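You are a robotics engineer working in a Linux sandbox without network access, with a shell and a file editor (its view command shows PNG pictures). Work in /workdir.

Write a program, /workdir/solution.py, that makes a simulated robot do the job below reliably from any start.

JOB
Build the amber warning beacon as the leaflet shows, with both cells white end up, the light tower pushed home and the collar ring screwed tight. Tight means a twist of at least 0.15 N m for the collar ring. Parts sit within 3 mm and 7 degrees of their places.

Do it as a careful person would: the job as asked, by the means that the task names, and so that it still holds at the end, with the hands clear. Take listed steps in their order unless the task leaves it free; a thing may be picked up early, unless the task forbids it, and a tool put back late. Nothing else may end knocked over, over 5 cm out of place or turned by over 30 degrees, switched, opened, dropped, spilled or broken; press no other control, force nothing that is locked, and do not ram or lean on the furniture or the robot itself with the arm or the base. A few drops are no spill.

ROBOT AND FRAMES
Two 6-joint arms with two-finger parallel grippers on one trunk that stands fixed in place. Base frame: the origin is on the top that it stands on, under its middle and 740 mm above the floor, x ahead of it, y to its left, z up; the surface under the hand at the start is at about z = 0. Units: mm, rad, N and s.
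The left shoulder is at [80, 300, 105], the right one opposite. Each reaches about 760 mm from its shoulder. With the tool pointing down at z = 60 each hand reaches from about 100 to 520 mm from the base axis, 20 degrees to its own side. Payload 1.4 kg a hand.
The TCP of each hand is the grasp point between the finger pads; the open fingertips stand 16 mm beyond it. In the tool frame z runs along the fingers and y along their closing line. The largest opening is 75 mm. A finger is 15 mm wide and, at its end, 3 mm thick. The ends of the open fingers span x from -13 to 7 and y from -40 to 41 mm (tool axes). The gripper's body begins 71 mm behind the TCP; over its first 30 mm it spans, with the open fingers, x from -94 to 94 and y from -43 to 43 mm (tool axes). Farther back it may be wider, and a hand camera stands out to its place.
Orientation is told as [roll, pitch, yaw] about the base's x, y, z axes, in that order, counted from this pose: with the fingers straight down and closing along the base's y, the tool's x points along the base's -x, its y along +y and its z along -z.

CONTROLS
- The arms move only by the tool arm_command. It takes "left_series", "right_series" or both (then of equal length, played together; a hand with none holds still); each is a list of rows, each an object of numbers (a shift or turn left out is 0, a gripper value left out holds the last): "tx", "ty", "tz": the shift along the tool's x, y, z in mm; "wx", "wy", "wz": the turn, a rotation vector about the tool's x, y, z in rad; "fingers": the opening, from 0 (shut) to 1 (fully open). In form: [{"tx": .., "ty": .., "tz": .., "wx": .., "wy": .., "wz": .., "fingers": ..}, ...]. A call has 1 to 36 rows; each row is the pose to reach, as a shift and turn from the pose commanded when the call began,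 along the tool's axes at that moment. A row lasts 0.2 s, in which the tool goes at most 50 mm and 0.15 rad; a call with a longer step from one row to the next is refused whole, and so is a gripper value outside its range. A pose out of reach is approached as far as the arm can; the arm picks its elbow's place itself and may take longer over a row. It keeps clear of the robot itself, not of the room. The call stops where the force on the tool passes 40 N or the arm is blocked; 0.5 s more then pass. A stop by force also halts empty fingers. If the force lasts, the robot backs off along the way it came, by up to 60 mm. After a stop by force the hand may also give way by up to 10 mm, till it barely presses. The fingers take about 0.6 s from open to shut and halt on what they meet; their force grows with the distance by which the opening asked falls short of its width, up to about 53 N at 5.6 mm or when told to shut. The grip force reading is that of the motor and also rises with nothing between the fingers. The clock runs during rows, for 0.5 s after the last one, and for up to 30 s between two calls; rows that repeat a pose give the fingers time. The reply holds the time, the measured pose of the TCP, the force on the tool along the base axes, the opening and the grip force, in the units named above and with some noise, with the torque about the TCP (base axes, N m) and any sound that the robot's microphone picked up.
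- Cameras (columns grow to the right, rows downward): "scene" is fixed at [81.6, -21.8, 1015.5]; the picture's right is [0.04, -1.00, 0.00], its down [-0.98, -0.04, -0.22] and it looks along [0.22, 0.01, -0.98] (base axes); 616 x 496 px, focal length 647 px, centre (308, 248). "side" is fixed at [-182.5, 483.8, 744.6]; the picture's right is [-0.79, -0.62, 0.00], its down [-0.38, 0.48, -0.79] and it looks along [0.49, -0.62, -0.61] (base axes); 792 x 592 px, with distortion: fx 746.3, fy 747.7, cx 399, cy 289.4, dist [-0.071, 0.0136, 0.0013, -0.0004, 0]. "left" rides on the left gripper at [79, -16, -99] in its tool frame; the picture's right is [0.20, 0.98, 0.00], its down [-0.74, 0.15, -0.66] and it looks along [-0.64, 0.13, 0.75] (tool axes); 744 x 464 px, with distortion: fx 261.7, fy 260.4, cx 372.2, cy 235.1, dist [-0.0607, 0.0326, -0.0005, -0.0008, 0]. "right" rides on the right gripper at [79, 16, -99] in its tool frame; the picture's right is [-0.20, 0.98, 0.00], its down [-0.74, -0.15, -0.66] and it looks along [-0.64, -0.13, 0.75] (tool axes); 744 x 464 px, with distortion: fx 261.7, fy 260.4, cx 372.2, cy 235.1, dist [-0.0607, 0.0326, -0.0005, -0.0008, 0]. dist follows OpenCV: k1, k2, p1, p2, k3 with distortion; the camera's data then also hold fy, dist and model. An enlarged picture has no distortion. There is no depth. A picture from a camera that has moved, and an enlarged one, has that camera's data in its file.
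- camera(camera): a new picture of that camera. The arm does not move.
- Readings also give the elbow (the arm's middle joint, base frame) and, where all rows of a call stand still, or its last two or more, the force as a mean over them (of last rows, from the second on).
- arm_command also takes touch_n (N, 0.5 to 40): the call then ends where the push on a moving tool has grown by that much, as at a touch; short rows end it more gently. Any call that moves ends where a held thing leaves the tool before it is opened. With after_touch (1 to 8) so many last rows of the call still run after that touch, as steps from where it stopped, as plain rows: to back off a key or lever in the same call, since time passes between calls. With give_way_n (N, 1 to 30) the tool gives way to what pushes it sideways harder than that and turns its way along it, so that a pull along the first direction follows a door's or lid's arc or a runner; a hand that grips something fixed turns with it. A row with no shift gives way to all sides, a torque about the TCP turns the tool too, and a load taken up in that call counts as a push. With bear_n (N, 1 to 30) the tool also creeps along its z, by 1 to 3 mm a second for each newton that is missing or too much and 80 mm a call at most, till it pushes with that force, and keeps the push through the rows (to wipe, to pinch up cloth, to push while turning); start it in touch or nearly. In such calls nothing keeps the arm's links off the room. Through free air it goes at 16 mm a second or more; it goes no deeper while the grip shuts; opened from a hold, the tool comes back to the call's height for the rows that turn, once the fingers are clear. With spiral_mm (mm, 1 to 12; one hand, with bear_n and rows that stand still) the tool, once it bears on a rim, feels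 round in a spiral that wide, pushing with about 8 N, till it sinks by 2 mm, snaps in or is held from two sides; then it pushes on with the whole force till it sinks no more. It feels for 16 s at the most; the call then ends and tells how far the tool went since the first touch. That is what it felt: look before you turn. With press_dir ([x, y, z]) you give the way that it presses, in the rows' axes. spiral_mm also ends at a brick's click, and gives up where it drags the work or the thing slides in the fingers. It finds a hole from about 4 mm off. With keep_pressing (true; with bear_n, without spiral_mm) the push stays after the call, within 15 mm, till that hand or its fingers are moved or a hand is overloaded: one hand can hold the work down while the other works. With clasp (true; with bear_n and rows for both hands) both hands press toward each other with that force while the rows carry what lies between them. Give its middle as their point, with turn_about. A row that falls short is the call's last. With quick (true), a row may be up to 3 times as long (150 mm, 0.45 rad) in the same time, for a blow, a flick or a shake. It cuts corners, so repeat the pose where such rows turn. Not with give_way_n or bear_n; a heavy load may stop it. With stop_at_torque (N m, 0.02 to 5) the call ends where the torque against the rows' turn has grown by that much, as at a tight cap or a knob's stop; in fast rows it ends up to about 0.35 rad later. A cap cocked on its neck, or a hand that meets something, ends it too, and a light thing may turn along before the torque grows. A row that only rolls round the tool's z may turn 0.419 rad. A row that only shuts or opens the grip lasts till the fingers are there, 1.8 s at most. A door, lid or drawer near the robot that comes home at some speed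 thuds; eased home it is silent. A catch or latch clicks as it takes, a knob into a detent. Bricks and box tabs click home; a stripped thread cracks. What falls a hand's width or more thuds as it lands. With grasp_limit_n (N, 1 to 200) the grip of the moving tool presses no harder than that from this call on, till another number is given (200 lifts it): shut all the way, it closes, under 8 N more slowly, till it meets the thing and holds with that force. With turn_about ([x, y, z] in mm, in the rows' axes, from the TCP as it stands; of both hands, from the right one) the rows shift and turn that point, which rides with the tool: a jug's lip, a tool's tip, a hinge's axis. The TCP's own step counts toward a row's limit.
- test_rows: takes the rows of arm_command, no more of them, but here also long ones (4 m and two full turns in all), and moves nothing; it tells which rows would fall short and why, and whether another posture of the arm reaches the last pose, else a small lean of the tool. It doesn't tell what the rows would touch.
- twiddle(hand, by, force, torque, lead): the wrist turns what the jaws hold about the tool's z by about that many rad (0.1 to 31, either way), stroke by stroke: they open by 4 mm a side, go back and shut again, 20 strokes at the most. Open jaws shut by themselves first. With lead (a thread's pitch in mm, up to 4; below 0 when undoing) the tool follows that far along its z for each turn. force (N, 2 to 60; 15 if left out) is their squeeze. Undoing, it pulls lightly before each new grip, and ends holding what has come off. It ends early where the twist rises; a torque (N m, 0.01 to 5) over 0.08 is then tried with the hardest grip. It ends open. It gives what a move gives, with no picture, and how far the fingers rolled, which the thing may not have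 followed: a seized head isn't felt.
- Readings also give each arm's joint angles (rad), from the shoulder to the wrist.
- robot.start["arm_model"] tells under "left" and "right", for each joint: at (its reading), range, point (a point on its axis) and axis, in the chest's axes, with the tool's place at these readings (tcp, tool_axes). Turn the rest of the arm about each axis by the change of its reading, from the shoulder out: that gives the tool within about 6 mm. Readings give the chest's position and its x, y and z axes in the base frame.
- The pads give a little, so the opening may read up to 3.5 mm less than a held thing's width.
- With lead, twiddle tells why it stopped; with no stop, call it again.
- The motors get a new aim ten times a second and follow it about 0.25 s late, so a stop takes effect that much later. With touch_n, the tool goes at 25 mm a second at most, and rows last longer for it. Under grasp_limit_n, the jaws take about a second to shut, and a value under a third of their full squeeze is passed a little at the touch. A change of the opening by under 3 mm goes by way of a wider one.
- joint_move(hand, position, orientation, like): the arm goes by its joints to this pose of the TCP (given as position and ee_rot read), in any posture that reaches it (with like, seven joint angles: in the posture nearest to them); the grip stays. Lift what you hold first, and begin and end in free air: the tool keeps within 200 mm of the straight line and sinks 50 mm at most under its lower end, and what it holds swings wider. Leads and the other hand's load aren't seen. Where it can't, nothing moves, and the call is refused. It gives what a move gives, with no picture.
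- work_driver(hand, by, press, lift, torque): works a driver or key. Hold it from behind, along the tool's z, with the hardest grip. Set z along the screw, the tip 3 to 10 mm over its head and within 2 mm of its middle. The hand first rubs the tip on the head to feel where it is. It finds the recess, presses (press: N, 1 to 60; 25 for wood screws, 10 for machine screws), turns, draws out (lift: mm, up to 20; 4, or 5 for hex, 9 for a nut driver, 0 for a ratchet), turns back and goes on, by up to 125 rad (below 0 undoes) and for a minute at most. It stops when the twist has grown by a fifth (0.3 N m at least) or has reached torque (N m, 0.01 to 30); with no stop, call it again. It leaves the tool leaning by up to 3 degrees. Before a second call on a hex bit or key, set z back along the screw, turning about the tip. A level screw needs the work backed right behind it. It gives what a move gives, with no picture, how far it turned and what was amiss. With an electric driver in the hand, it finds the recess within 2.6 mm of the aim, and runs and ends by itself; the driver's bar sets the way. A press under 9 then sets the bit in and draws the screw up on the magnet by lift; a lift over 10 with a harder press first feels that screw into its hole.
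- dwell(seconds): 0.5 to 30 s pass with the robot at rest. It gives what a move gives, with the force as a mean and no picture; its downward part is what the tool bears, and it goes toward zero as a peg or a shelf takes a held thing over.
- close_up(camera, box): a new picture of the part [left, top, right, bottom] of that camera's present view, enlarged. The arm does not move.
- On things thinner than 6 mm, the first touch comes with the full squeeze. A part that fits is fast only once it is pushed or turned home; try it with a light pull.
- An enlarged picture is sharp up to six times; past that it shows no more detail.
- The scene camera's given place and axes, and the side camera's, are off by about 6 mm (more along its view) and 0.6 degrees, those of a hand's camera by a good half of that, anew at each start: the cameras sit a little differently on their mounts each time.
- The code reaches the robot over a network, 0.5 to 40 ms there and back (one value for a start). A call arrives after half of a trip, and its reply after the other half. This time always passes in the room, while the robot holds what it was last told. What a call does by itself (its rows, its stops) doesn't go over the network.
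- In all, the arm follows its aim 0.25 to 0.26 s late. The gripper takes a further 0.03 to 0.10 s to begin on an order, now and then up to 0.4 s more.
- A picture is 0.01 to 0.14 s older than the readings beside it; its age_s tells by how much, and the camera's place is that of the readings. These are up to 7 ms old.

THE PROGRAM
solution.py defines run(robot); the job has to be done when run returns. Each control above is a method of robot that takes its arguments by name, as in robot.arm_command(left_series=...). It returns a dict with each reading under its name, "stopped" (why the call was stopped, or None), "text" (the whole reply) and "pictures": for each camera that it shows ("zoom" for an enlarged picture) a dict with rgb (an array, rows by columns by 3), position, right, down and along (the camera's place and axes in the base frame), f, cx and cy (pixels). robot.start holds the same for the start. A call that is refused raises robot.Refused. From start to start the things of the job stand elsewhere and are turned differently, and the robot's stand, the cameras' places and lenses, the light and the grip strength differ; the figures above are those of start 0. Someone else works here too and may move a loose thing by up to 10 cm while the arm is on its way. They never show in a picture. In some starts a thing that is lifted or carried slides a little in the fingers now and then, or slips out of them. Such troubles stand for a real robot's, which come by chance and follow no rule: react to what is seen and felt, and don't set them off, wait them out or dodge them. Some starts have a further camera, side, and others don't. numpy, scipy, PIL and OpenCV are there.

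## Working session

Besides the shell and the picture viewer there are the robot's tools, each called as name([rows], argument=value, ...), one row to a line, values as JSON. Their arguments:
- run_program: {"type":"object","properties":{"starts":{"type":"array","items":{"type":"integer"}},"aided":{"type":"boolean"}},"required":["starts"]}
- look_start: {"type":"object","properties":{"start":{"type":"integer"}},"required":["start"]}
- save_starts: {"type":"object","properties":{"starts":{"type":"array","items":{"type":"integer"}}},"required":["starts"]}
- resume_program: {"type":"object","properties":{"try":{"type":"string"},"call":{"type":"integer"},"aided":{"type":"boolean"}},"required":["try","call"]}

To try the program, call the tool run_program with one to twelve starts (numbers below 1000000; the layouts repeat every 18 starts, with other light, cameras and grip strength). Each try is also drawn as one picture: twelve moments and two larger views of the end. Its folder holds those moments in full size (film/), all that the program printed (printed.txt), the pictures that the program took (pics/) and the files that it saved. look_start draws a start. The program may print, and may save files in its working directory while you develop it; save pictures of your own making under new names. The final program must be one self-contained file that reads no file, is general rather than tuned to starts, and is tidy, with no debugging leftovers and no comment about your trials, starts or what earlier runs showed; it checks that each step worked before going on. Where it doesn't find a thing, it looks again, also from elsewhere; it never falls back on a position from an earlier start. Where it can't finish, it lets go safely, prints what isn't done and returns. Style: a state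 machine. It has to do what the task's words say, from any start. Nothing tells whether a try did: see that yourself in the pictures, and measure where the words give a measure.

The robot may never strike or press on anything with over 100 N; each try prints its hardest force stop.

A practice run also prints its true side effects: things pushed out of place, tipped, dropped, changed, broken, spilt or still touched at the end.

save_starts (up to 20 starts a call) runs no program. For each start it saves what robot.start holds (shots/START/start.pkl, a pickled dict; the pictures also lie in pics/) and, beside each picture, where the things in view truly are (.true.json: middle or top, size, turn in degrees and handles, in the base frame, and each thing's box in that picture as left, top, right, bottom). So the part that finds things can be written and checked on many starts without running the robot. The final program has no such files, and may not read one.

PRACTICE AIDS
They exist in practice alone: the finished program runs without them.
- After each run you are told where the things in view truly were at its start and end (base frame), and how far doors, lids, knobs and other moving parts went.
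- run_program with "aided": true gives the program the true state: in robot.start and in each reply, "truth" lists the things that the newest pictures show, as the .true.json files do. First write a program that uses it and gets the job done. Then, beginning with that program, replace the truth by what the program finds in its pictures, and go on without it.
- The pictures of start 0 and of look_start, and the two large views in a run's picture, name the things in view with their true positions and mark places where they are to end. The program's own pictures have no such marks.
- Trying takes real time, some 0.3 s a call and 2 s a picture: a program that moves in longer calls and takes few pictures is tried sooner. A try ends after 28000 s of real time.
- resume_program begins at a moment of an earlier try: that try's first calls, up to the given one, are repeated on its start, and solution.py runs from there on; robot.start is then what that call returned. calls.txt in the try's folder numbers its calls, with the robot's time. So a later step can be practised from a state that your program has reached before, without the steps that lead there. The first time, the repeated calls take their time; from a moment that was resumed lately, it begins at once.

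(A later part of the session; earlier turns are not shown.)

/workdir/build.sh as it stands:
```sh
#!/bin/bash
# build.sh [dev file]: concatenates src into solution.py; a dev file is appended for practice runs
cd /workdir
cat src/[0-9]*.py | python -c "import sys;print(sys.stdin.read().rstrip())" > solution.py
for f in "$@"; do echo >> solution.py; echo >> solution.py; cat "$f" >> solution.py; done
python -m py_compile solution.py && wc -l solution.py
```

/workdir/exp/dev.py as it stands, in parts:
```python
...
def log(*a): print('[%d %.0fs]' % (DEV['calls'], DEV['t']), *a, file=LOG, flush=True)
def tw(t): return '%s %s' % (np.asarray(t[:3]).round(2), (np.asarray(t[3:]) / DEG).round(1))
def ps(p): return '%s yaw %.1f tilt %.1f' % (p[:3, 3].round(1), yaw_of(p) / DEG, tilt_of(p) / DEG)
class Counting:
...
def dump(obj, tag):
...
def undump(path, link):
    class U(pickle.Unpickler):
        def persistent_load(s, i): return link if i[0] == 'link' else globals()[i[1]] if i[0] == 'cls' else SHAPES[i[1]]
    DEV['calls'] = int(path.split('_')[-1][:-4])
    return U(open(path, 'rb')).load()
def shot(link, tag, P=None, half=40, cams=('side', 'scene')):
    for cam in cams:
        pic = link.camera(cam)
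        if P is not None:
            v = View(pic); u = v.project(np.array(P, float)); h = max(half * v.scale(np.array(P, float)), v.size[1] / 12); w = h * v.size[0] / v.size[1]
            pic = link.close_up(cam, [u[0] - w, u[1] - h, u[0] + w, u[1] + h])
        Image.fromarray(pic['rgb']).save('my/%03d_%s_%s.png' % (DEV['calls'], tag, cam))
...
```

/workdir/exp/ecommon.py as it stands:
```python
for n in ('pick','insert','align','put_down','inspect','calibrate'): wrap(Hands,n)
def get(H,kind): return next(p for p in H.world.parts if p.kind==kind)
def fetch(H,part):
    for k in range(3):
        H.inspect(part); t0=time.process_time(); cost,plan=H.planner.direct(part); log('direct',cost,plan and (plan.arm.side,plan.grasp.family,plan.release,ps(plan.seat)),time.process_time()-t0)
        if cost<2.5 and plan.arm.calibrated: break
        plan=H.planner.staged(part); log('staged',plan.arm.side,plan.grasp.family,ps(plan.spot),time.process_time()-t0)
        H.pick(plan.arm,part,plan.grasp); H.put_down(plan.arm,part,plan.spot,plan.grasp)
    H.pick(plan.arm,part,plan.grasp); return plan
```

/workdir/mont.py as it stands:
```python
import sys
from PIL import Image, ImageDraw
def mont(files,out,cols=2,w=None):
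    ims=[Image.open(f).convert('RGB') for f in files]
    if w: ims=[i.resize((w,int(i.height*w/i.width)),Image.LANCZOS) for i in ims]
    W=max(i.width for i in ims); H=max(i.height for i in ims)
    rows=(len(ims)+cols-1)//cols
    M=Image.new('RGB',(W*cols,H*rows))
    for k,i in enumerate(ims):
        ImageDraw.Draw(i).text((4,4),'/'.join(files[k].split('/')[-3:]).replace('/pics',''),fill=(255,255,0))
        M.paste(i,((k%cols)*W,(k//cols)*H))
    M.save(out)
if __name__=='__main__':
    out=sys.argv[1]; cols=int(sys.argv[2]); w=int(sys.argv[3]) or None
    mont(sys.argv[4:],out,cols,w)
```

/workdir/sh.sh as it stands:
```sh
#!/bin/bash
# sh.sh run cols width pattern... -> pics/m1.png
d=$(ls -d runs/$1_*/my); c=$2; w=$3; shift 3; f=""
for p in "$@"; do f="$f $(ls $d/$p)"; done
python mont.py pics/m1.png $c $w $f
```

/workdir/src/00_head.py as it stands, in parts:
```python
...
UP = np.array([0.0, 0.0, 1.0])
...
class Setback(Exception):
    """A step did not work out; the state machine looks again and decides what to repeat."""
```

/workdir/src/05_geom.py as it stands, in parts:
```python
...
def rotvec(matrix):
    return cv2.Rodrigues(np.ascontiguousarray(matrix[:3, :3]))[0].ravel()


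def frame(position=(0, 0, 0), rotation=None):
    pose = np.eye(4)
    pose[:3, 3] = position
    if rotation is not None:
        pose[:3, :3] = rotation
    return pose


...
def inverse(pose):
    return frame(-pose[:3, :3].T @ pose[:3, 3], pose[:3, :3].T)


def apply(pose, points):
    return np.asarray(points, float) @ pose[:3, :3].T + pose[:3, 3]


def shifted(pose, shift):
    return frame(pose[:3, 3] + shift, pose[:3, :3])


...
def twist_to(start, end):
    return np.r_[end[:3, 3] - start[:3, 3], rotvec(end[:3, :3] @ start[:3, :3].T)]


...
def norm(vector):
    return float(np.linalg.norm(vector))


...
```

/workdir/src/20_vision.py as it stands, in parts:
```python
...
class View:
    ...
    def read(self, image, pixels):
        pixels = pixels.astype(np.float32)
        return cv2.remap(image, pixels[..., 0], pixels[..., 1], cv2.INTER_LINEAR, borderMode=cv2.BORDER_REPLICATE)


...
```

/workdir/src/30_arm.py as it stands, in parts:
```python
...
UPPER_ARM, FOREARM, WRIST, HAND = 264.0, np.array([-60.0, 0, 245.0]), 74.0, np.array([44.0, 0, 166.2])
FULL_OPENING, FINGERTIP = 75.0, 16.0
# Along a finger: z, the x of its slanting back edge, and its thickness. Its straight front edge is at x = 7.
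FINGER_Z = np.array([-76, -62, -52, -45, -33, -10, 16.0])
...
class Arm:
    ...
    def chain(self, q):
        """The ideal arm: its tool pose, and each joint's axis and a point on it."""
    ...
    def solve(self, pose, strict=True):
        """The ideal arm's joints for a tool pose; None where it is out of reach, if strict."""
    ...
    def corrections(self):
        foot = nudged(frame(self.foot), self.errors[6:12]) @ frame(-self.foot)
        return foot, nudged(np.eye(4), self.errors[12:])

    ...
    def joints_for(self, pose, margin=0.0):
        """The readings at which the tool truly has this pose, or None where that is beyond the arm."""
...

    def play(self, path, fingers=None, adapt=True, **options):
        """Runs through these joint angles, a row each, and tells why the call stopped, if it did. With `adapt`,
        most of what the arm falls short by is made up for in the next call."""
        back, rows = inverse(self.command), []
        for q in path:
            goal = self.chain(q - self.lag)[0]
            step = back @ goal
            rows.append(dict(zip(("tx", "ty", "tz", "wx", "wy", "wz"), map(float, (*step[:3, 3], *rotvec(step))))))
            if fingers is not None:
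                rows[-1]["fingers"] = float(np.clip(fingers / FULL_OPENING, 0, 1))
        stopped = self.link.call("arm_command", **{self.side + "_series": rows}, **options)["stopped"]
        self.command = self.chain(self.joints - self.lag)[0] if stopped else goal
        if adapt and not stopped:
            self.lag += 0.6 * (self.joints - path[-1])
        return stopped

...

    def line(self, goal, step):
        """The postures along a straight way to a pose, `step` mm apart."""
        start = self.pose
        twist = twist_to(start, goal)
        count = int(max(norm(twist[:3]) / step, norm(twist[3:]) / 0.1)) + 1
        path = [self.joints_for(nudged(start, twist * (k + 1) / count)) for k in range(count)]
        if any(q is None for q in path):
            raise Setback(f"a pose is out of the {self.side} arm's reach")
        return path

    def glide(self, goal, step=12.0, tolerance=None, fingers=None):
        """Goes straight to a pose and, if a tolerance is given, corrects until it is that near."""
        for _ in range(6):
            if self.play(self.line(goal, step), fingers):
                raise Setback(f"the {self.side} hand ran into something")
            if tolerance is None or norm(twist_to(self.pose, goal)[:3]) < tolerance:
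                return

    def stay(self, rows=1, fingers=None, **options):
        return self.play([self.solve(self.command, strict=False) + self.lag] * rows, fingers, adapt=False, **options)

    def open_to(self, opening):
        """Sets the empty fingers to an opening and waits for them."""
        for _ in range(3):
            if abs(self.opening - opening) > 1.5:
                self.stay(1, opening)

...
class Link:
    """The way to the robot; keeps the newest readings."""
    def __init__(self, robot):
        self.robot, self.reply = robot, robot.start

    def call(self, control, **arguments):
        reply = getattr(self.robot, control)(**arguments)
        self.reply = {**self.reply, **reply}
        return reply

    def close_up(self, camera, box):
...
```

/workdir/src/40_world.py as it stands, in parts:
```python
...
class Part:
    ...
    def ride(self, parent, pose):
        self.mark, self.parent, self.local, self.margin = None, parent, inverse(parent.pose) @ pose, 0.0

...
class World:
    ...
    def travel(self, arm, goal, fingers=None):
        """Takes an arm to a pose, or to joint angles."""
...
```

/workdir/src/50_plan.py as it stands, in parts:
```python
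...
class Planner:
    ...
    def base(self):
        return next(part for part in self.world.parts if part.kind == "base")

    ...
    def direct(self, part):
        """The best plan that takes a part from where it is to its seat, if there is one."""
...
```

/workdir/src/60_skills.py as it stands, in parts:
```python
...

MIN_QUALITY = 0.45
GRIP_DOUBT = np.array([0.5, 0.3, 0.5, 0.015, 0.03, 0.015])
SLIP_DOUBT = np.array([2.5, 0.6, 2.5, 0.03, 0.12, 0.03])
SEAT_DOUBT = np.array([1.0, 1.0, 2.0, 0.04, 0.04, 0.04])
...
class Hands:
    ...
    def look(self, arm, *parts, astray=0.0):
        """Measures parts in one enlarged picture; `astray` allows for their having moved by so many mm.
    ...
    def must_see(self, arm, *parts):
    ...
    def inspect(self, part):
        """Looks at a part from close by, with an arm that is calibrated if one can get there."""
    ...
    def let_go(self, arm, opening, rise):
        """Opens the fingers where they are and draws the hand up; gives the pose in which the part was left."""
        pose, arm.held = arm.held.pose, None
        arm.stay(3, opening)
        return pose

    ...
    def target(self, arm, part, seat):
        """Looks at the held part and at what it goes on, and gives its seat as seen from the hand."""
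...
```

resume_program(try="runs/010_start0", call=191, aided=true)

```text
start 0: the program ran to its end; ended at 231 s after 10 calls; force stops 0; side effects: bc tower is still touched; picture: runs/011_start0/film.png
truly, at the start (base frame, mm): beacon base middle [424.0, -110.0, 37.0], turned 5.0 degrees; blue cell middle [445.0, -30.0, 14.0], turned -137.0 degrees; blue cell middle [162.0, -1.0, 14.0], turned 59.0 degrees; round flasher board middle [424.0, 112.0, 6.0], turned -21.0 degrees; seal ring middle [268.0, 46.0, 27.0], turned 92.0 degrees; amber lens middle [313.0, -100.0, 31.0], turned 10.0 degrees; light tower middle [394.0, -206.0, 7.0], turned 144.0 degrees; collar ring middle [260.0, -204.0, 10.0], turned -178.0 degrees; flasher board middle [416.0, 314.0, 21.0], turned -90.0 degrees; flasher board middle [372.0, 314.0, 21.0], turned -90.0 degrees; flasher board middle [416.0, 266.0, 21.0], turned -90.0 degrees; flasher board middle [372.0, 266.0, 21.0], turned -90.0 degrees; parts holder middle [393.0, 290.0, 10.0], turned -90.0 degrees; red lens middle [388.0, 410.0, 22.0], turned -94.0 degrees; speaker middle [273.0, 290.0, 9.0], turned 90.0 degrees; light bar base middle [273.0, 455.0, 16.0], turned -90.0 degrees
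truly, at the end (base frame, mm): beacon base middle [275.0, -303.0, 37.0], turned 30.0 degrees; round flasher board middle [275.0, -303.0, 72.0], turned -150.0 degrees; seal ring middle [268.0, 46.0, 27.0], turned 92.0 degrees; amber lens middle [313.0, -100.0, 31.0], turned 10.0 degrees; light tower middle [274.0, -303.0, 93.0], turned 30.0 degrees; collar ring middle [260.0, -204.0, 10.0], turned -178.0 degrees; flasher board middle [416.0, 314.0, 21.0], turned -90.0 degrees; flasher board middle [372.0, 314.0, 21.0], turned -90.0 degrees; flasher board middle [416.0, 266.0, 21.0], turned -90.0 degrees; flasher board middle [372.0, 266.0, 21.0], turned -90.0 degrees; parts holder middle [393.0, 290.0, 10.0], turned -90.0 degrees; red lens middle [388.0, 410.0, 22.0], turned -94.0 degrees; speaker middle [273.0, 290.0, 9.0], turned 90.0 degrees; light bar base middle [273.0, 455.0, 16.0], turned -90.0 degrees; leaflet middle [617.0, 455.0, 133.0], turned -90.0 degrees; parts holder middle [306.0, 47.0, 15.0], turned -88.0 degrees
```

```bash
cd /workdir && cat runs/011_start0/log.txt | cut -c1-260; ls runs/011_start0/my; ./sh.sh 011 3 600 '*.jpg' '*side.png'
```

```text
[191 0s] INSERT right tower  3
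[192 225s]    arm r 23  F [-0.6, -0.2, 0.7] T [0.0, 0.05, -0.02] w 12.2 27.8  
[192 225s] ALIGN right tower  20 1.5
[193 225s] look base q 0.65 n 34 moved [-0.62  0.01  0.59] [-0.6  0.   0.2] sd [1.8 2.  1.5] -> [ 270.1 -300.9    0.6] yaw 30.2 tilt 0.8
[193 225s] look board q 1.00 n 35 moved [-0.15 -0.16  0.36] [ 0.6 -0.4 -0.8] sd [1. 1. 2.] -> [ 270.2 -300.    67.1] yaw -150.7 tilt 0.1
[193 225s] look tower q 0.80 n 47 moved [ 0.27 -0.49 -1.02] [ 0.3  0.5 -0.2] sd [1.3 2.2 2.5] -> [ 270.2 -301.    96.8] yaw 29.2 tilt 1.2
[194 227s]    arm r 2  F [-0.6, -1.0, 0.3] T [-0.02, 0.01, -0.04] w 12.2 27.9  
[194 227s] ALIGN right tower  11 0.45
[195 227s] look base q 0.62 n 34 moved [-0.18  0.81  0.37] [-0.3 -0.   0.5] sd [1.6 1.6 1.5] -> [ 270.3 -300.1    0.4] yaw 30.3 tilt 0.6
[195 227s] look board q 1.00 n 37 moved [-0.32 -0.12  0.72] [ 0.5 -0.4 -0.7] sd [1. 1. 2.] -> [ 270.2 -299.4   67.2] yaw -150.5 tilt 0.0
[195 227s] look tower q 0.83 n 49 moved [ 0.23 -0.57 -0.94] [ 0.2  0.5 -0. ] sd [1.3 2.2 2.5] -> [ 270.3 -300.5   89.6] yaw 29.2 tilt 1.1
[196 228s]    arm r 1  F [-0.1, 0.1, -0.2] T [-0.01, 0.02, -0.02] w 12.2 27.5  
[197 228s] look base q 0.78 n 45 moved [-0.04  0.57  0.55] [-0.3 -0.1  0.4] sd [1.5 1.5 1.5] -> [ 270.4 -300.2    0.6] yaw 30.2 tilt 0.6
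[197 228s] look board q 1.00 n 37 moved [-0.32 -0.09  0.47] [ 0.5 -0.4 -0.5] sd [1. 1. 2.] -> [ 270.3 -299.5   67.2] yaw -150.5 tilt 0.1
[197 228s] look tower q 0.78 n 46 moved [ 0.11 -0.53 -0.99] [ 0.1  0.7 -0.1] sd [1.3 2.2 2.5] -> [ 270.6 -300.    87.9] yaw 29.4 tilt 0.6
[198 231s]    arm r 4  F [-0.6, 1.6, 1.9] T [0.03, 0.06, -0.01] w 12.2 27.4  
[199 231s] look base q 0.75 n 42 moved [-0.01  0.13  0.63] [-0.4 -0.1 -1.2] sd [2.3 2.3 1.5] -> [ 270.5 -300.6    0.7] yaw 28.6 tilt 0.8
[199 231s] look board q 1.00 n 38 moved [ 0.06 -0.59 -0.06] [ 0.4 -0.6  1.5] sd [1. 1. 2.] -> [ 270.7 -300.2   66.7] yaw -150.1 tilt 0.3
[199 231s] look tower q 0.81 n 48 moved [ 0.11 -0.44 -0.97] [ 0.1  0.7 -0.1] sd [1.3 2.2 2.5] -> [ 270.4 -300.3   84. ] yaw 29.7 tilt 0.5
[199 231s] inserted [-0.33  0.19  6.64] [-0.4 -0.3 -0.1]
[201 231s] STATE 201 in
[201 231s] errors [-0.48  0.76  0.68  2.35 -1.18  4.13] [ 9.06 -1.38 -3.16] base [ 270.5 -300.6    0. ] yaw 29.0 tilt 0.4
193_base_board_tower.jpg
193_base_board_tower.png
195_base_board_tower.jpg
195_base_board_tower.png
197_base_board_tower.jpg
197_base_board_tower.png
199_base_board_tower.jpg
199_base_board_tower.png
201_tower_side.png
```

View /workdir/pics/m1.png

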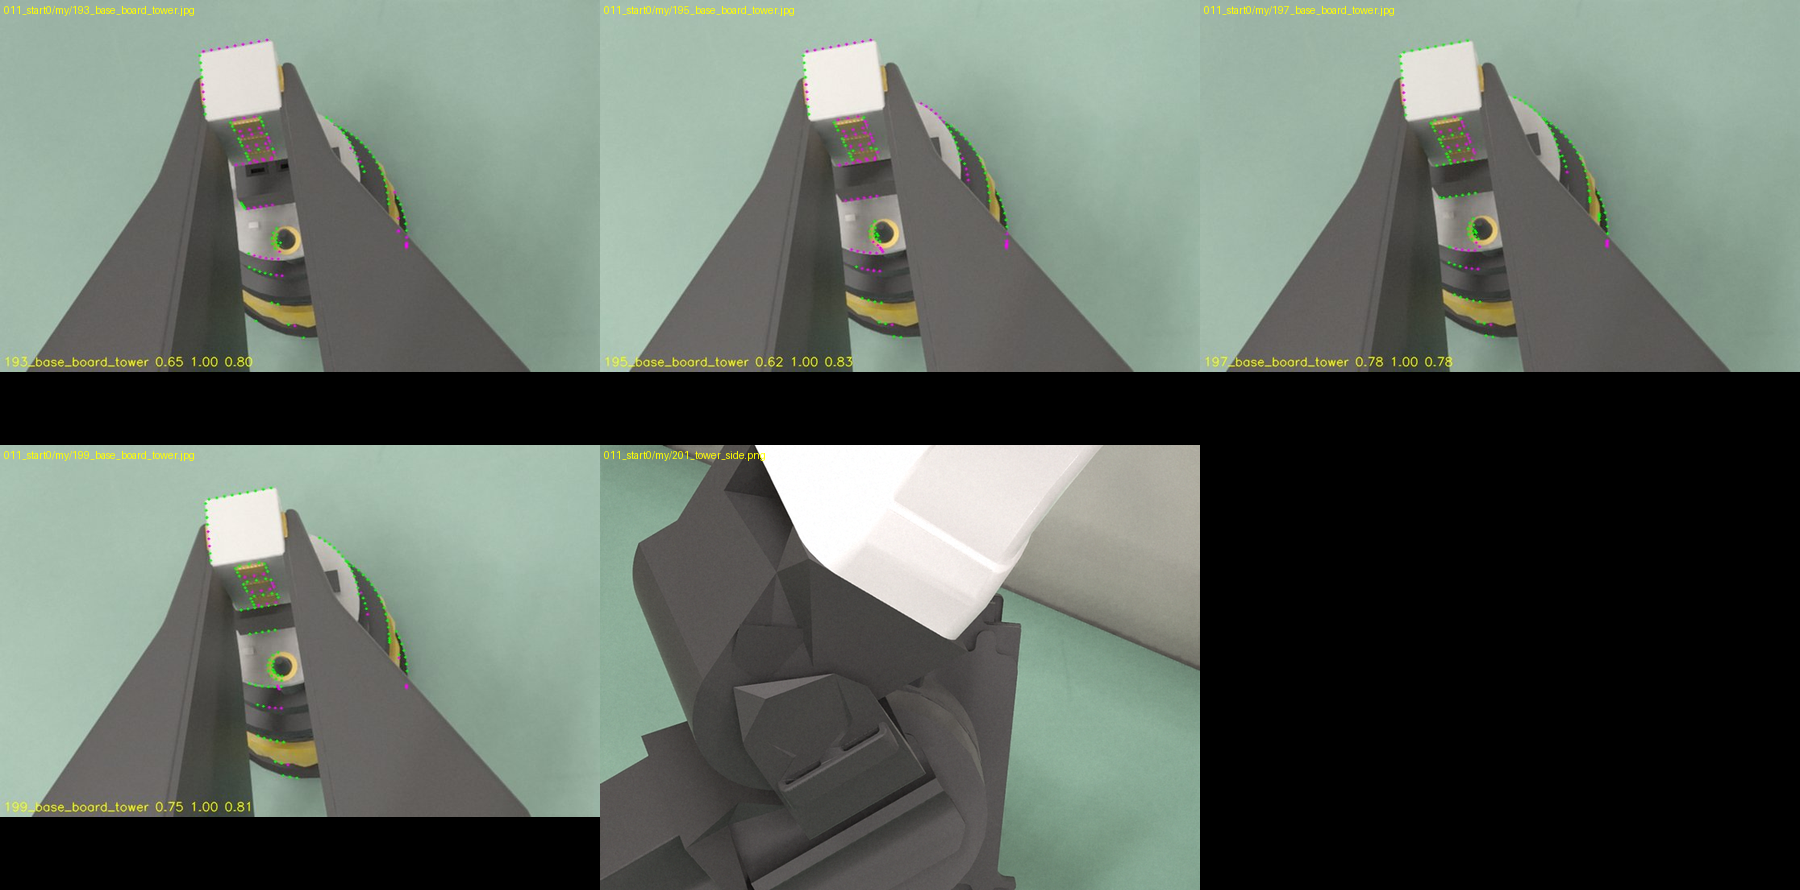

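```bash
cd /workdir && cat > exp/e3.py <<'EOF'
def jac(arm,q):
    pose,axes,points=arm.chain(q); return np.vstack([np.cross(axes,pose[:3,3]-points).T/1000,axes.T])
def run(robot):
    link=Link(Counting(robot)); H=undump('/workdir/runs/011_start0/state_201.pkl',link); W=H.world; arm=H.arms[0]; base=H.planner.base
    K=np.array([80,80,80,20,10,10.]); rec=[]
    try:
        part=arm.held; plan=H.plan; start=arm.pose
        for F in (2,4,6,8,11,14,17,20):
            here=start.copy(); here[2,3]=arm.pose[2,3]-0.5; q=arm.joints_for(here)
            arm_=part.pose[:3,3]-here[:3,3]; f=-UP*F
            dq=jac(arm,q).T@np.r_[f,np.cross(arm_,f)/1000]/K
            arm.play([q+dq/2+dq/2]*3,adapt=False)
            r=link.reply; w=np.r_[r['right_force'],r['right_torque']]; tau=jac(arm,arm.joints).T@w; e=q+dq-arm.joints
            rec.append((q+dq,arm.joints,w,tau)); log('F',F,'moved',tw(twist_to(start,arm.pose)),'tau',tau,'e mrad',e*1000,'K',-tau/e)
        pickle.dump(rec,open('push.pkl','wb'))
        H.target(arm,part,plan.seat)
        arm.play([arm.joints]*2,adapt=False); log(tw(twist_to(start,arm.pose)))
        H.target(arm,part,plan.seat); dump(H,'pushed')
    except Exception: log(traceback.format_exc()); print(traceback.format_exc())
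EOF
./build.sh exp/dev.py exp/ecommon.py exp/e3.py
```

```text
1499 solution.py
```

resume_program(try="runs/011_start0", call=201, aided=true)

```text
start 0: the program ran to its end; ended at 241 s after 10 calls; force stops 0; side effects: bc tower is still touched; picture: runs/012_start0/film.png
truly, at the start (base frame, mm): beacon base middle [424.0, -110.0, 37.0], turned 5.0 degrees; blue cell middle [445.0, -30.0, 14.0], turned -137.0 degrees; blue cell middle [162.0, -1.0, 14.0], turned 59.0 degrees; round flasher board middle [424.0, 112.0, 6.0], turned -21.0 degrees; seal ring middle [268.0, 46.0, 27.0], turned 92.0 degrees; amber lens middle [313.0, -100.0, 31.0], turned 10.0 degrees; light tower middle [394.0, -206.0, 7.0], turned 144.0 degrees; collar ring middle [260.0, -204.0, 10.0], turned -178.0 degrees; flasher board middle [416.0, 314.0, 21.0], turned -90.0 degrees; flasher board middle [372.0, 314.0, 21.0], turned -90.0 degrees; flasher board middle [416.0, 266.0, 21.0], turned -90.0 degrees; flasher board middle [372.0, 266.0, 21.0], turned -90.0 degrees; parts holder middle [393.0, 290.0, 10.0], turned -90.0 degrees; red lens middle [388.0, 410.0, 22.0], turned -94.0 degrees; speaker middle [273.0, 290.0, 9.0], turned 90.0 degrees; light bar base middle [273.0, 455.0, 16.0], turned -90.0 degrees
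truly, at the end (base frame, mm): beacon base middle [274.0, -303.0, 37.0], turned 30.0 degrees; blue cell middle [267.0, -308.0, 52.0], turned 47.0 degrees; blue cell middle [283.0, -298.0, 52.0], turned -13.0 degrees; round flasher board middle [274.0, -303.0, 72.0], turned -150.0 degrees; seal ring middle [268.0, 46.0, 27.0], turned 92.0 degrees; amber lens middle [313.0, -100.0, 31.0], turned 10.0 degrees; light tower middle [273.0, -303.0, 86.0], turned 30.0 degrees; collar ring middle [260.0, -204.0, 10.0], turned -178.0 degrees; flasher board middle [416.0, 314.0, 21.0], turned -90.0 degrees; flasher board middle [372.0, 314.0, 21.0], turned -90.0 degrees; flasher board middle [416.0, 266.0, 21.0], turned -90.0 degrees; flasher board middle [372.0, 266.0, 21.0], turned -90.0 degrees; parts holder middle [393.0, 290.0, 10.0], turned -90.0 degrees; red lens middle [388.0, 410.0, 22.0], turned -94.0 degrees; speaker middle [273.0, 290.0, 9.0], turned 90.0 degrees; light bar base middle [273.0, 455.0, 16.0], turned -90.0 degrees
Traceback (most recent call last):
  File "solution.py", line 1497, in run
    arm.play([arm.joints]*2,adapt=False); log(tw(twist_to(start,arm.pose)))
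    ~~~~~~~~^^^^^^^^^^^^^^^^^^^^^^^^^^^^
  File "solution.py", line 667, in play
    stopped = self.link.call("arm_command", **{self.side + "_series": rows}, **options)["stopped"]
              ~~~~~~~~~~~~~~^^^^^^^^^^^^^^^^^^^^^^^^^^^^^^^^^^^^^^^^^^^^^^^^^^^^^^^^^^^
  File "solution.py", line 742, in call
    reply = getattr(self.robot, control)(**arguments)
  File "solution.py", line 1385, in call
    r = f(**k); DEV['calls'] += 1; DEV['t'] = r.get('time_s', DEV['t'])
Refused: row 1 steps farther than a row can; nothing moved
```

```bash
cd /workdir && cat runs/012_start0/log.txt | cut -c1-300; ./sh.sh 012 2 700 '*.jpg'
```

```text
[202 233s]    arm r 3  F [0.3, -0.2, 2.5] T [-0.01, 0.04, -0.02] w 12.2 27.8  
[202 233s] F 2 moved [ 0.04  0.36 -0.75] [-0.3  0.1  0.2] tau [-0.07 -0.26 -0.23  0.27  0.32 -0.03] e mrad [ -2.45  -1.33   1.96 -10.42 -29.93  -0.55] K [ -27.46 -196.83  115.99   26.28   10.82  -50.21]
[203 234s]    arm r 3  F [0.2, 0.8, 4.0] T [-0.03, -0.02, -0.04] w 12.2 27.9  
[203 234s] F 4 moved [-0.06  0.44 -1.78] [-0.5  0.4  0.1] tau [ 0.12 -0.46 -0.59  0.32  0.57 -0.  ] e mrad [ -2.51  -2.43   5.83 -22.89 -56.23   0.68] K [  47.84 -188.9   101.84   13.97   10.18    2.41]
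[204 235s]    arm r 3  F [0.5, 0.2, 5.9] T [-0.04, -0.01, 0.0] w 12.2 27.5  
[204 235s] F 6 moved [-0.45  0.72 -3.21] [-0.4  0.3 -0. ] tau [ 0.03 -0.67 -0.68  0.56  0.86 -0.03] e mrad [ -4.02  -4.13   9.94 -34.93 -82.16  -6.32] K [   7.52 -161.36   67.9    16.06   10.42   -4.62]
[205 236s]    arm r 3  F [0.9, 0.1, 7.8] T [-0.03, -0.04, 0.02] w 12.2 27.4  
[205 236s] F 8 moved [-0.56  0.49 -4.87] [-0.5  0.5 -0.1] tau [ 0.02 -0.92 -0.92  0.71  1.17 -0.02] e mrad [  -2.64   -1.47   12.63  -45.58 -107.6    -2.99] K [   8.1  -625.04   72.88   15.51   10.87   -7.59]
[206 237s]    arm r 3  F [2.7, 0.2, 7.5] T [-0.05, -0.08, 0.08] w 12.2 27.5  heard: snap
[206 237s] F 11 moved [-1.35  0.98 -8.69] [-0.3  0.8 -0.2] tau [ 0.06 -0.9  -1.19  0.55  1.39 -0.1 ] e mrad [  -5.52   -1.9    14.66  -55.53 -142.09   -3.19] K [  11.22 -474.11   80.99    9.87    9.79  -32.18]
[207 238s]    arm r 3  F [3.1, 0.5, 12.2] T [-0.05, -0.14, 0.04] w 12.2 26.8  
[207 238s] F 14 moved [ -1.23   1.24 -10.03] [-0.1  0.6 -0.2] tau [ 0.07 -1.49 -1.79  0.92  2.08 -0.06] e mrad [  -6.21   11.46   21.65  -80.33 -184.39   -4.62] K [ 11.83 130.2   82.72  11.51  11.26 -12.68]
[208 239s]    arm r 3  F [3.0, 1.6, 15.7] T [-0.02, -0.15, 0.0] w 12.2 27.9  
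[208 239s] F 17 moved [ -1.21   1.8  -10.79] [-0.2  0.7 -0.1] tau [ 0.26 -1.95 -2.36  1.15  2.51 -0.03] e mrad [  -8.16   15.38   27.63 -100.04 -225.29   -4.09] K [ 31.63 126.53  85.54  11.55  11.16  -8.34]
[209 240s]    arm r 3  F [2.8, 1.8, 17.0] T [-0.07, -0.2, 0.04] w 12.2 27.6  
[209 240s] F 20 moved [ -1.21   1.41 -11.41] [-0.5  0.8 -0.2] tau [ 0.34 -2.09 -2.46  1.31  2.74 -0.03] e mrad [  -6.72   15.37   32.13 -118.5  -267.51   -5.51] K [ 51.25 135.78  76.43  11.02  10.24  -6.  ]
[210 240s] look base q 0.47 n 27 moved [-0.65  3.28 -0.31] [ 0.4  0.  -0.1] sd [1.6 1.6 1.5] -> [ 269.8 -297.3   -0.3] yaw 28.9 tilt 0.2
[210 240s] look board q 0.93 n 37 moved [-0.71 -1.01 -2.11] [ 3.  -0.6  2.4] sd [1. 1. 2.] -> [ 269.4 -298.3   63.8] yaw -148.8 tilt 3.2
[210 240s] look tower q 0.78 n 45 moved [ 0.28 -0.69 -0.7 ] [ 0.2  0.1 -0.2] sd [1.3 2.2 2.5] -> [ 269.2 -299.4   72.9] yaw 29.5 tilt 1.0
[210 240s] Traceback (most recent call last):
  File "solution.py", line 1497, in run
    arm.play([arm.joints]*2,adapt=False); log(tw(twist_to(start,arm.pose)))
    ~~~~~~~~^^^^^^^^^^^^^^^^^^^^^^^^^^^^
  File "solution.py", line 667, in play
    stopped = self.link.call("arm_command", **{self.side + "_series": rows}, **options)["stopped"]
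              ~~~~~~~~~~~~~~^^^^^^^^^^^^^^^^^^^^^^^^^^^^^^^^^^^^^^^^^^^^^^^^^^^^^^^^^^^
  File "solution.py", line 742, in call
    reply = getattr(self.robot, control)(**arguments)
  File "solution.py", line 1385, in call
    r = f(**k); DEV['calls'] += 1; DEV['t'] = r.get('time_s', DEV['t'])
           ~~~~~~~~~~~~^^
Refused: row 1 steps farther than a row can; nothing moved
```

```bash
cd /workdir
python - <<'EOF'
s=open('src/30_arm.py').read()
a=s.index('    def play(self'); b=s.index('    def line(self')
new='''    def effort(self, a, b, stride, swing):
        """How many rows it takes from one posture to another, at `stride` mm and `swing` rad a row."""
        poses = [self.chain(q)[0] for q in np.linspace(a, b, 5)]
        twists = np.array([twist_to(*pair) for pair in zip(poses, poses[1:])])
        return int(4 * max(np.linalg.norm(twists[:, :3], axis=1).max() / stride,
                           np.linalg.norm(twists[:, 3:], axis=1).max() / swing)) + 1

    @property
    def aim(self):
        """The posture that the arm was last told to take."""
        return self.solve(self.command, strict=False) + self.lag

    def play(self, path, fingers=None, adapt=True, **options):
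        """Runs through these joint angles, a row each if it can, and tells why it was stopped, if it was. With
        `adapt`, most of what the arm falls short by is made up for in the next call."""
        path = [q for a, b in zip([self.aim, *path], path) for q in np.linspace(a, b, self.effort(a, b, 46, 0.14) + 1)[1:]]
        for begin in range(0, len(path), MAX_ROWS):
            goals, rows = [self.chain(q - self.lag)[0] for q in path[begin:begin + MAX_ROWS]], []
            for goal in goals:
                step = inverse(self.command) @ goal
                rows.append(dict(zip(("tx", "ty", "tz", "wx", "wy", "wz"), map(float, (*step[:3, 3], *rotvec(step))))))
                if fingers is not None:
                    rows[-1]["fingers"] = float(np.clip(fingers / FULL_OPENING, 0, 1))
            stopped = self.link.call("arm_command", **{self.side + "_series": rows}, **options)["stopped"]
            self.command = self.chain(self.joints - self.lag)[0] if stopped else goals[-1]
            if stopped:
                return stopped
        if adapt:
            self.lag += 0.6 * np.clip(self.joints - path[-1], -0.02, 0.02)
        return None

    def sweep(self, waypoints, fingers=None):
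        """Moves by the joints through these postures, at an easy pace."""
        path = [self.joints]
        for q in waypoints:
            path += list(np.linspace(path[-1], q, self.effort(path[-1], q, 30, 0.12) + 1)[1:])
        if self.play(path[1:-1] + [path[-2] * 0.3 + path[-1] * 0.7, path[-1]], fingers):
            raise Setback(f"the {self.side} arm was stopped on its way")

    def straining(self, q, force, point, torque=0.0):
        """The aim at which the soft joints, held at `q`, push down on `point` and twist about the vertical."""
        _, axes, points = self.chain(q + self.errors[:6])
        levers = apply(inverse(self.corrections()[0]), point) - points
        return q + (np.cross(axes, levers) @ UP * -force / 1000 + axes @ UP * torque) / STIFFNESS

    def push(self, pose, force, point, rows=3):
        """Aims for a pose and, on top of that, pushes down on `point` with `force`."""
        q = self.joints_for(pose)
        if q is None or self.play([self.straining(q, force, point)] * rows, adapt=False):
            raise Setback(f"the {self.side} hand could not push")

'''
s=s[:a]+new+s[b:]
s=s.replace("return self.play([self.solve(self.command, strict=False) + self.lag] * rows, fingers, adapt=False, **options)","return self.play([self.aim] * rows, fingers, adapt=False, **options)")
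s=s.replace("FULL_OPENING, FINGERTIP = 75.0, 16.0\n","FULL_OPENING, FINGERTIP, MAX_ROWS = 75.0, 16.0, 36\nSTIFFNESS = np.array([80.0, 80.0, 80.0, 10.0, 10.0, 10.0])\n")
s=s.replace('''        self.robot, self.reply = robot, robot.start
''','''        self.robot, self.reply, self.sounds = robot, robot.start, []
''').replace('''        self.reply = {**self.reply, **reply}
''','''        self.reply = {**self.reply, **reply}
        self.sounds += [line for line in reply["text"].splitlines() if line.startswith("heard")]
''')
open('src/30_arm.py','w').write(s)

s=open('src/60_skills.py').read()
s=s.rstrip()+'''

    def press_home(self, arm, part):
        """Pushes the held part straight down, harder and harder; tells whether it was heard to snap in."""
        start, self.link.sounds = arm.pose, []

        def level():
            return frame([*start[:2, 3], arm.pose[2, 3] - 0.5], start[:3, :3])

        for force in (3, 6, 8, 10, 12, 14, 17, 20):
            arm.push(level(), force, part.pose[:3, 3])
            if self.link.sounds:
                arm.push(level(), force + 4, part.pose[:3, 3])
                break
        arm.push(shifted(level(), UP * (0.5 + GIVE * force)), 0, part.pose[:3, 3])
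        return any("snap" in sound or "click" in sound for sound in self.link.sounds)


'''
s=s.replace("MIN_QUALITY = 0.45\n","MIN_QUALITY = 0.45\nGIVE = 0.23\n")
open('src/60_skills.py','w').write(s)
EOF
cat > exp/e3.py <<'EOF'
def run(robot):
    link=Link(Counting(robot)); H=undump('/workdir/runs/011_start0/state_201.pkl',link); W=H.world; arm=H.arms[0]; base=H.planner.base
    try:
        part=arm.held; plan=H.plan
        log('snap',H.press_home(arm,part)); H.let_go(arm,arm.opening+12,0); part.ride(base,base.pose@plan.seat); part.fitted=True
        arm.glide(shifted(arm.pose,UP*25)); H.inspect(base); a,b,c=H.look(arm,base,get(H,'board'),part); log('board',ps(inverse(a)@b),'tower',ps(inverse(a)@c)); dump(H,'tower done')
        seal=get(H,'seal'); H.inspect(seal); cost,plan=H.planner.direct(seal); log('direct',cost,plan and (plan.arm.side,plan.grasp.family,plan.release,ps(plan.seat))); H.plan=plan
        part=seal; grasp=plan.grasp
        H.world.travel(arm, shifted(part.pose @ grasp.local, UP * grasp.rise), grasp.opening)
        arm.open_to(grasp.opening)
        pose, = H.must_see(arm, part)
        arm.glide(shifted(pose @ grasp.local, UP * grasp.rise), tolerance=2.0)
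        arm.glide(shifted(pose @ grasp.local, UP * 4))
        pose, = H.must_see(arm, part)
        arm.glide(pose @ grasp.local, step=3, tolerance=0.8)
        pose, = H.must_see(arm, part); dump(H,'at seal'); shot(link,'seal',seal.pose[:3,3],40,['side'])
    except Exception: log(traceback.format_exc()); print(traceback.format_exc())
EOF
./build.sh exp/dev.py exp/ecommon.py exp/e3.py
```

```text
1536 solution.py
```

resume_program(try="runs/011_start0", call=201, aided=true)

```text
start 0: the program ran to its end; ended at 258 s after 21 calls; force stops 0; side effects: none; picture: runs/013_start0/film.png
truly, at the start (base frame, mm): beacon base middle [424.0, -110.0, 37.0], turned 5.0 degrees; blue cell middle [445.0, -30.0, 14.0], turned -137.0 degrees; blue cell middle [162.0, -1.0, 14.0], turned 59.0 degrees; round flasher board middle [424.0, 112.0, 6.0], turned -21.0 degrees; seal ring middle [268.0, 46.0, 27.0], turned 92.0 degrees; amber lens middle [313.0, -100.0, 31.0], turned 10.0 degrees; light tower middle [394.0, -206.0, 7.0], turned 144.0 degrees; collar ring middle [260.0, -204.0, 10.0], turned -178.0 degrees; flasher board middle [416.0, 314.0, 21.0], turned -90.0 degrees; flasher board middle [372.0, 314.0, 21.0], turned -90.0 degrees; flasher board middle [416.0, 266.0, 21.0], turned -90.0 degrees; flasher board middle [372.0, 266.0, 21.0], turned -90.0 degrees; parts holder middle [393.0, 290.0, 10.0], turned -90.0 degrees; red lens middle [388.0, 410.0, 22.0], turned -94.0 degrees; speaker middle [273.0, 290.0, 9.0], turned 90.0 degrees; light bar base middle [273.0, 455.0, 16.0], turned -90.0 degrees
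truly, at the end (base frame, mm): beacon base middle [275.0, -303.0, 37.0], turned 30.0 degrees; blue cell middle [267.0, -308.0, 52.0], turned 47.0 degrees; blue cell middle [283.0, -298.0, 52.0], turned -13.0 degrees; round flasher board middle [275.0, -303.0, 72.0], turned -150.0 degrees; seal ring middle [268.0, 46.0, 27.0], turned 92.0 degrees; amber lens middle [313.0, -100.0, 31.0], turned 10.0 degrees; light tower middle [275.0, -303.0, 86.0], turned 30.0 degrees; collar ring middle [260.0, -204.0, 10.0], turned -178.0 degrees; parts holder middle [306.0, 47.0, 15.0], turned -88.0 degrees; flasher board middle [416.0, 314.0, 21.0], turned -90.0 degrees; flasher board middle [372.0, 314.0, 21.0], turned -90.0 degrees; flasher board middle [416.0, 266.0, 21.0], turned -90.0 degrees; flasher board middle [372.0, 266.0, 21.0], turned -90.0 degrees; parts holder middle [393.0, 290.0, 10.0], turned -90.0 degrees; red lens middle [388.0, 410.0, 22.0], turned -94.0 degrees; speaker middle [273.0, 290.0, 9.0], turned 90.0 degrees
```

```bash
cd /workdir && cat runs/013_start0/log.txt | cut -c1-220; ./sh.sh 013 3 600 '*.jpg' '*side.png'
```

```text
[202 233s]    arm r 3  F [-0.4, 0.0, 3.3] T [-0.03, 0.03, -0.02] w 12.2 27.8  
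[203 234s]    arm r 3  F [0.3, 0.0, 6.6] T [-0.07, -0.01, -0.05] w 12.2 27.9  
[204 235s]    arm r 3  F [0.6, -1.4, 6.6] T [-0.12, -0.02, 0.01] w 12.2 27.5  heard: snap
[205 236s]    arm r 3  F [0.6, -1.0, 13.0] T [-0.09, -0.02, -0.02] w 12.2 27.4  
[206 237s]    arm r 4  F [-1.5, 1.6, 1.9] T [-0.02, 0.09, -0.04] w 12.2 27.5  
[206 237s] snap True
[207 239s]    arm r 3  F [-0.4, 0.7, 0.2] T [0.0, -0.03, 0.05] w 24.2 0.0  
[208 240s]    arm r 3  F [0.4, -1.0, 0.7] T [0.0, -0.02, 0.0] w 24.2 0.0  
[208 240s] INSPECT base
[209 245s]    arm r 24  F [0.2, 0.2, -1.7] T [-0.04, 0.04, 0.02] w 75.0 0.1  
[210 245s] look base q 0.79 n 179 moved [ 0.31 -0.78  0.53] [ 0.2  0.  -0.8] sd [1.7 1.7 1.4] -> [ 270.8 -301.4    0.6] yaw 28.2 tilt 0.3
[211 245s] look base q 0.81 n 179 moved [ 0.09 -0.27  0.32] [ 0.1  0.  -0.2] sd [1.5 1.5 1.4] -> [ 270.7 -301.3    0.4] yaw 28.4 tilt 0.3
[211 245s] look board q 0.89 n 129 moved [ 0.06 -0.28 -0.25] [-0.3 -0.4  1.4] sd [1. 1. 2.] -> [ 271.1 -301.2   66.3] yaw -150.4 tilt 0.4
[211 245s] look tower q 0.91 n 127 moved [-0.59 -0.05  1.36] [-0.   0.5  1.6] sd [1. 1. 2.] -> [ 270.4 -301.    78.8] yaw 30.0 tilt 0.7
[211 245s] board [ 0.1 -0.2 65.9] yaw -178.8 tilt 0.2 tower [-0.6  0.2 78.5] yaw 1.6 tilt 0.4
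[211 245s] STATE 211 tower done
[211 245s] INSPECT seal
[212 252s]    arm r 20  F [1.7, 2.3, 1.6] T [0.0, 0.04, 0.0] w 75.0 0.0  
[213 252s] look seal q 0.96 n 162 moved [-3.22  3.96 -0.54] [-0.1  0.   0. ] sd [12.7 12.1  1.5] -> [264.8  50.   24.5] yaw 92.0 tilt 0.1
[213 252s] direct 0.9669019316418594 ('right', 0, 2, '[ 0.  0. 44.] yaw 0.0 tilt 0.0')
[214 254s]    arm r 2  F [1.1, 3.4, 0.6] T [-0.03, 0.03, 0.06] w 64.0 0.0  
[215 254s] look seal q 0.98 n 168 moved [ 0.8  -0.3  -0.66] [ 0.1 -0.2  0. ] sd [1.6 1.6 1.5] -> [265.8  49.5  24.3] yaw 91.5 tilt 0.2
[216 255s]    arm r 1  F [0.4, 0.5, 0.9] T [0.0, 0.02, 0.0] w 64.0 0.0  
[217 256s]    arm r 2  F [0.5, 0.3, -0.3] T [-0.02, 0.01, 0.02] w 64.0 0.0  
[218 256s] look seal q 0.99 n 170 moved [ 0.24 -0.23 -1.27] [ 0.  -0.1  0. ] sd [1.5 1.5 1.5] -> [265.6  49.4  23.7] yaw 91.7 tilt 0.1
[219 257s]    arm r 3  F [0.3, 1.1, 0.2] T [-0.01, 0.01, -0.01] w 64.0 0.0  
[220 257s] look seal q 0.99 n 171 moved [ 0.8  -0.45 -0.81] [ 0.1 -0.1  0. ] sd [1.5 1.5 1.4] -> [266.2  49.   24. ] yaw 91.8 tilt 0.1
[220 257s] STATE 220 at seal
```

View /workdir/pics/m1.png

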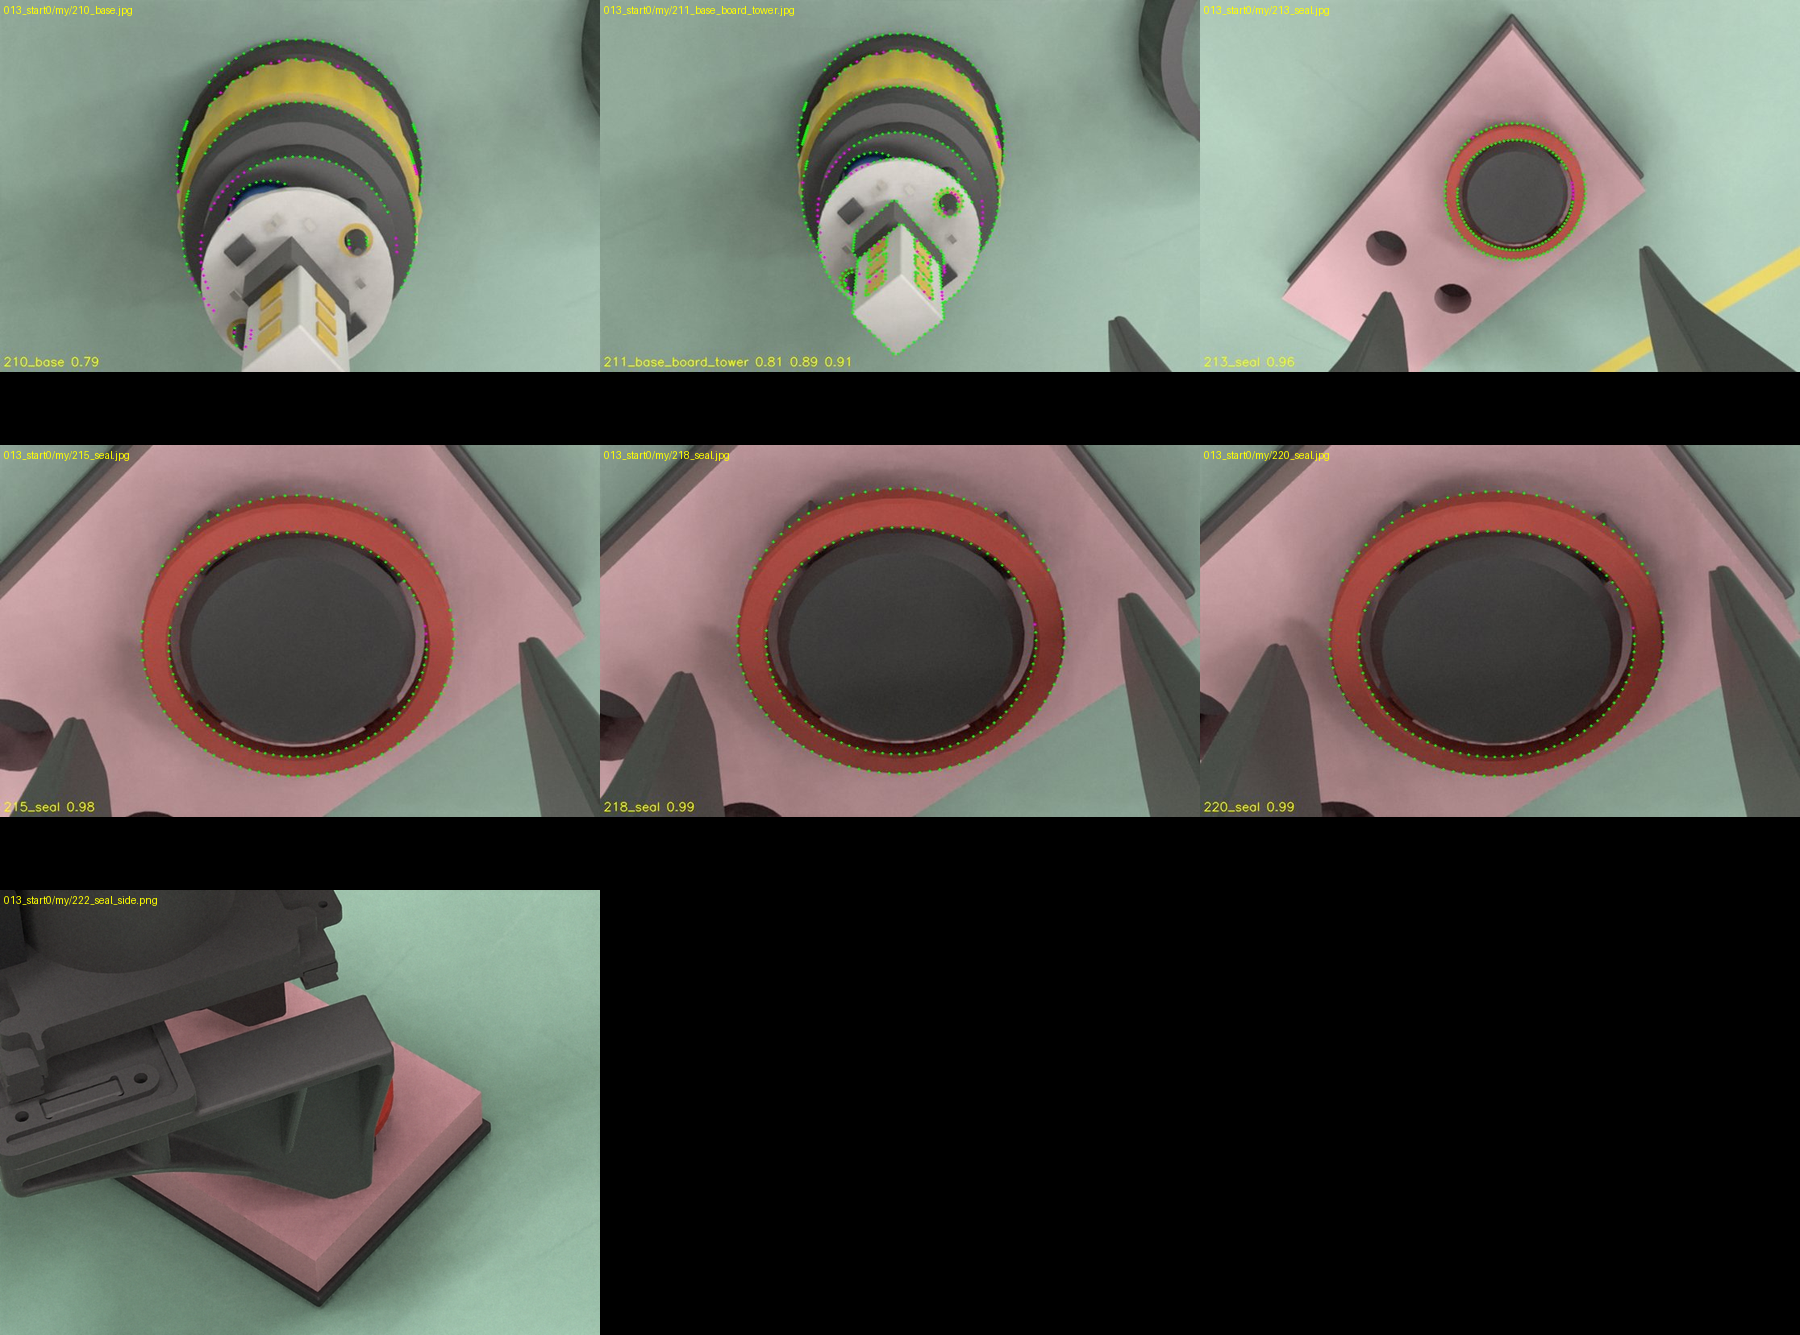

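```bash
cd /workdir && cat > exp/e3.py <<'EOF'
def run(robot):
    link=Link(Counting(robot)); H=undump('/workdir/runs/013_start0/state_220.pkl',link); W=H.world; arm=H.arms[0]; base=H.planner.base
    try:
        seal=part=get(H,'seal'); plan=H.plan
        pose,=H.look(arm,seal); arm.glide(shifted(pose@plan.grasp.local,-UP*0.7),step=3,tolerance=0.7); pose,=H.look(arm,seal)
        arm.stay(3,54); arm.stay(4,48.9); H.look(arm,seal)
        part.ride(arm,pose); arm.held,H.grip=part,part.local
        arm.glide(shifted(arm.pose,UP*15),step=3); H.look(arm,seal); log('local',ps(part.local)); dump(H,'held')
        for w in (45.8,42.7,39.6): arm.stay(4,w); H.look(arm,seal)
    except Exception: log(traceback.format_exc()); print(traceback.format_exc())
EOF
./build.sh exp/dev.py exp/ecommon.py exp/e3.py
```

```text
1529 solution.py
```

resume_program(try="runs/013_start0", call=220, aided=true)

```text
start 0: the program ran to its end; ended at 274 s after 15 calls; force stops 0; side effects: none; picture: runs/014_start0/film.png
truly, at the start (base frame, mm): beacon base middle [424.0, -110.0, 37.0], turned 5.0 degrees; blue cell middle [445.0, -30.0, 14.0], turned -137.0 degrees; blue cell middle [162.0, -1.0, 14.0], turned 59.0 degrees; round flasher board middle [424.0, 112.0, 6.0], turned -21.0 degrees; seal ring middle [268.0, 46.0, 27.0], turned 92.0 degrees; amber lens middle [313.0, -100.0, 31.0], turned 10.0 degrees; light tower middle [394.0, -206.0, 7.0], turned 144.0 degrees; collar ring middle [260.0, -204.0, 10.0], turned -178.0 degrees; flasher board middle [416.0, 314.0, 21.0], turned -90.0 degrees; flasher board middle [372.0, 314.0, 21.0], turned -90.0 degrees; flasher board middle [416.0, 266.0, 21.0], turned -90.0 degrees; flasher board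 middle [372.0, 266.0, 21.0], turned -90.0 degrees; parts holder middle [393.0, 290.0, 10.0], turned -90.0 degrees; red lens middle [388.0, 410.0, 22.0], turned -94.0 degrees; speaker middle [273.0, 290.0, 9.0], turned 90.0 degrees; light bar base middle [273.0, 455.0, 16.0], turned -90.0 degrees
truly, at the end (base frame, mm): beacon base middle [275.0, -303.0, 37.0], turned 30.0 degrees; round flasher board middle [275.0, -303.0, 72.0], turned -150.0 degrees; seal ring middle [268.0, 47.0, 27.0], turned 92.0 degrees; amber lens middle [313.0, -100.0, 31.0], turned 10.0 degrees; light tower middle [275.0, -303.0, 86.0], turned 30.0 degrees; collar ring middle [260.0, -204.0, 10.0], turned -178.0 degrees; parts holder middle [306.0, 47.0, 15.0], turned -88.0 degrees; flasher board middle [416.0, 314.0, 21.0], turned -90.0 degrees; flasher board middle [372.0, 314.0, 21.0], turned -90.0 degrees; flasher board middle [416.0, 266.0, 21.0], turned -90.0 degrees; flasher board middle [372.0, 266.0, 21.0], turned -90.0 degrees; parts holder middle [393.0, 290.0, 10.0], turned -90.0 degrees; red lens middle [388.0, 410.0, 22.0], turned -94.0 degrees; speaker middle [273.0, 290.0, 9.0], turned 90.0 degrees; light bar base middle [273.0, 455.0, 16.0], turned -90.0 degrees; leaflet middle [617.0, 455.0, 133.0], turned -90.0 degrees
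```

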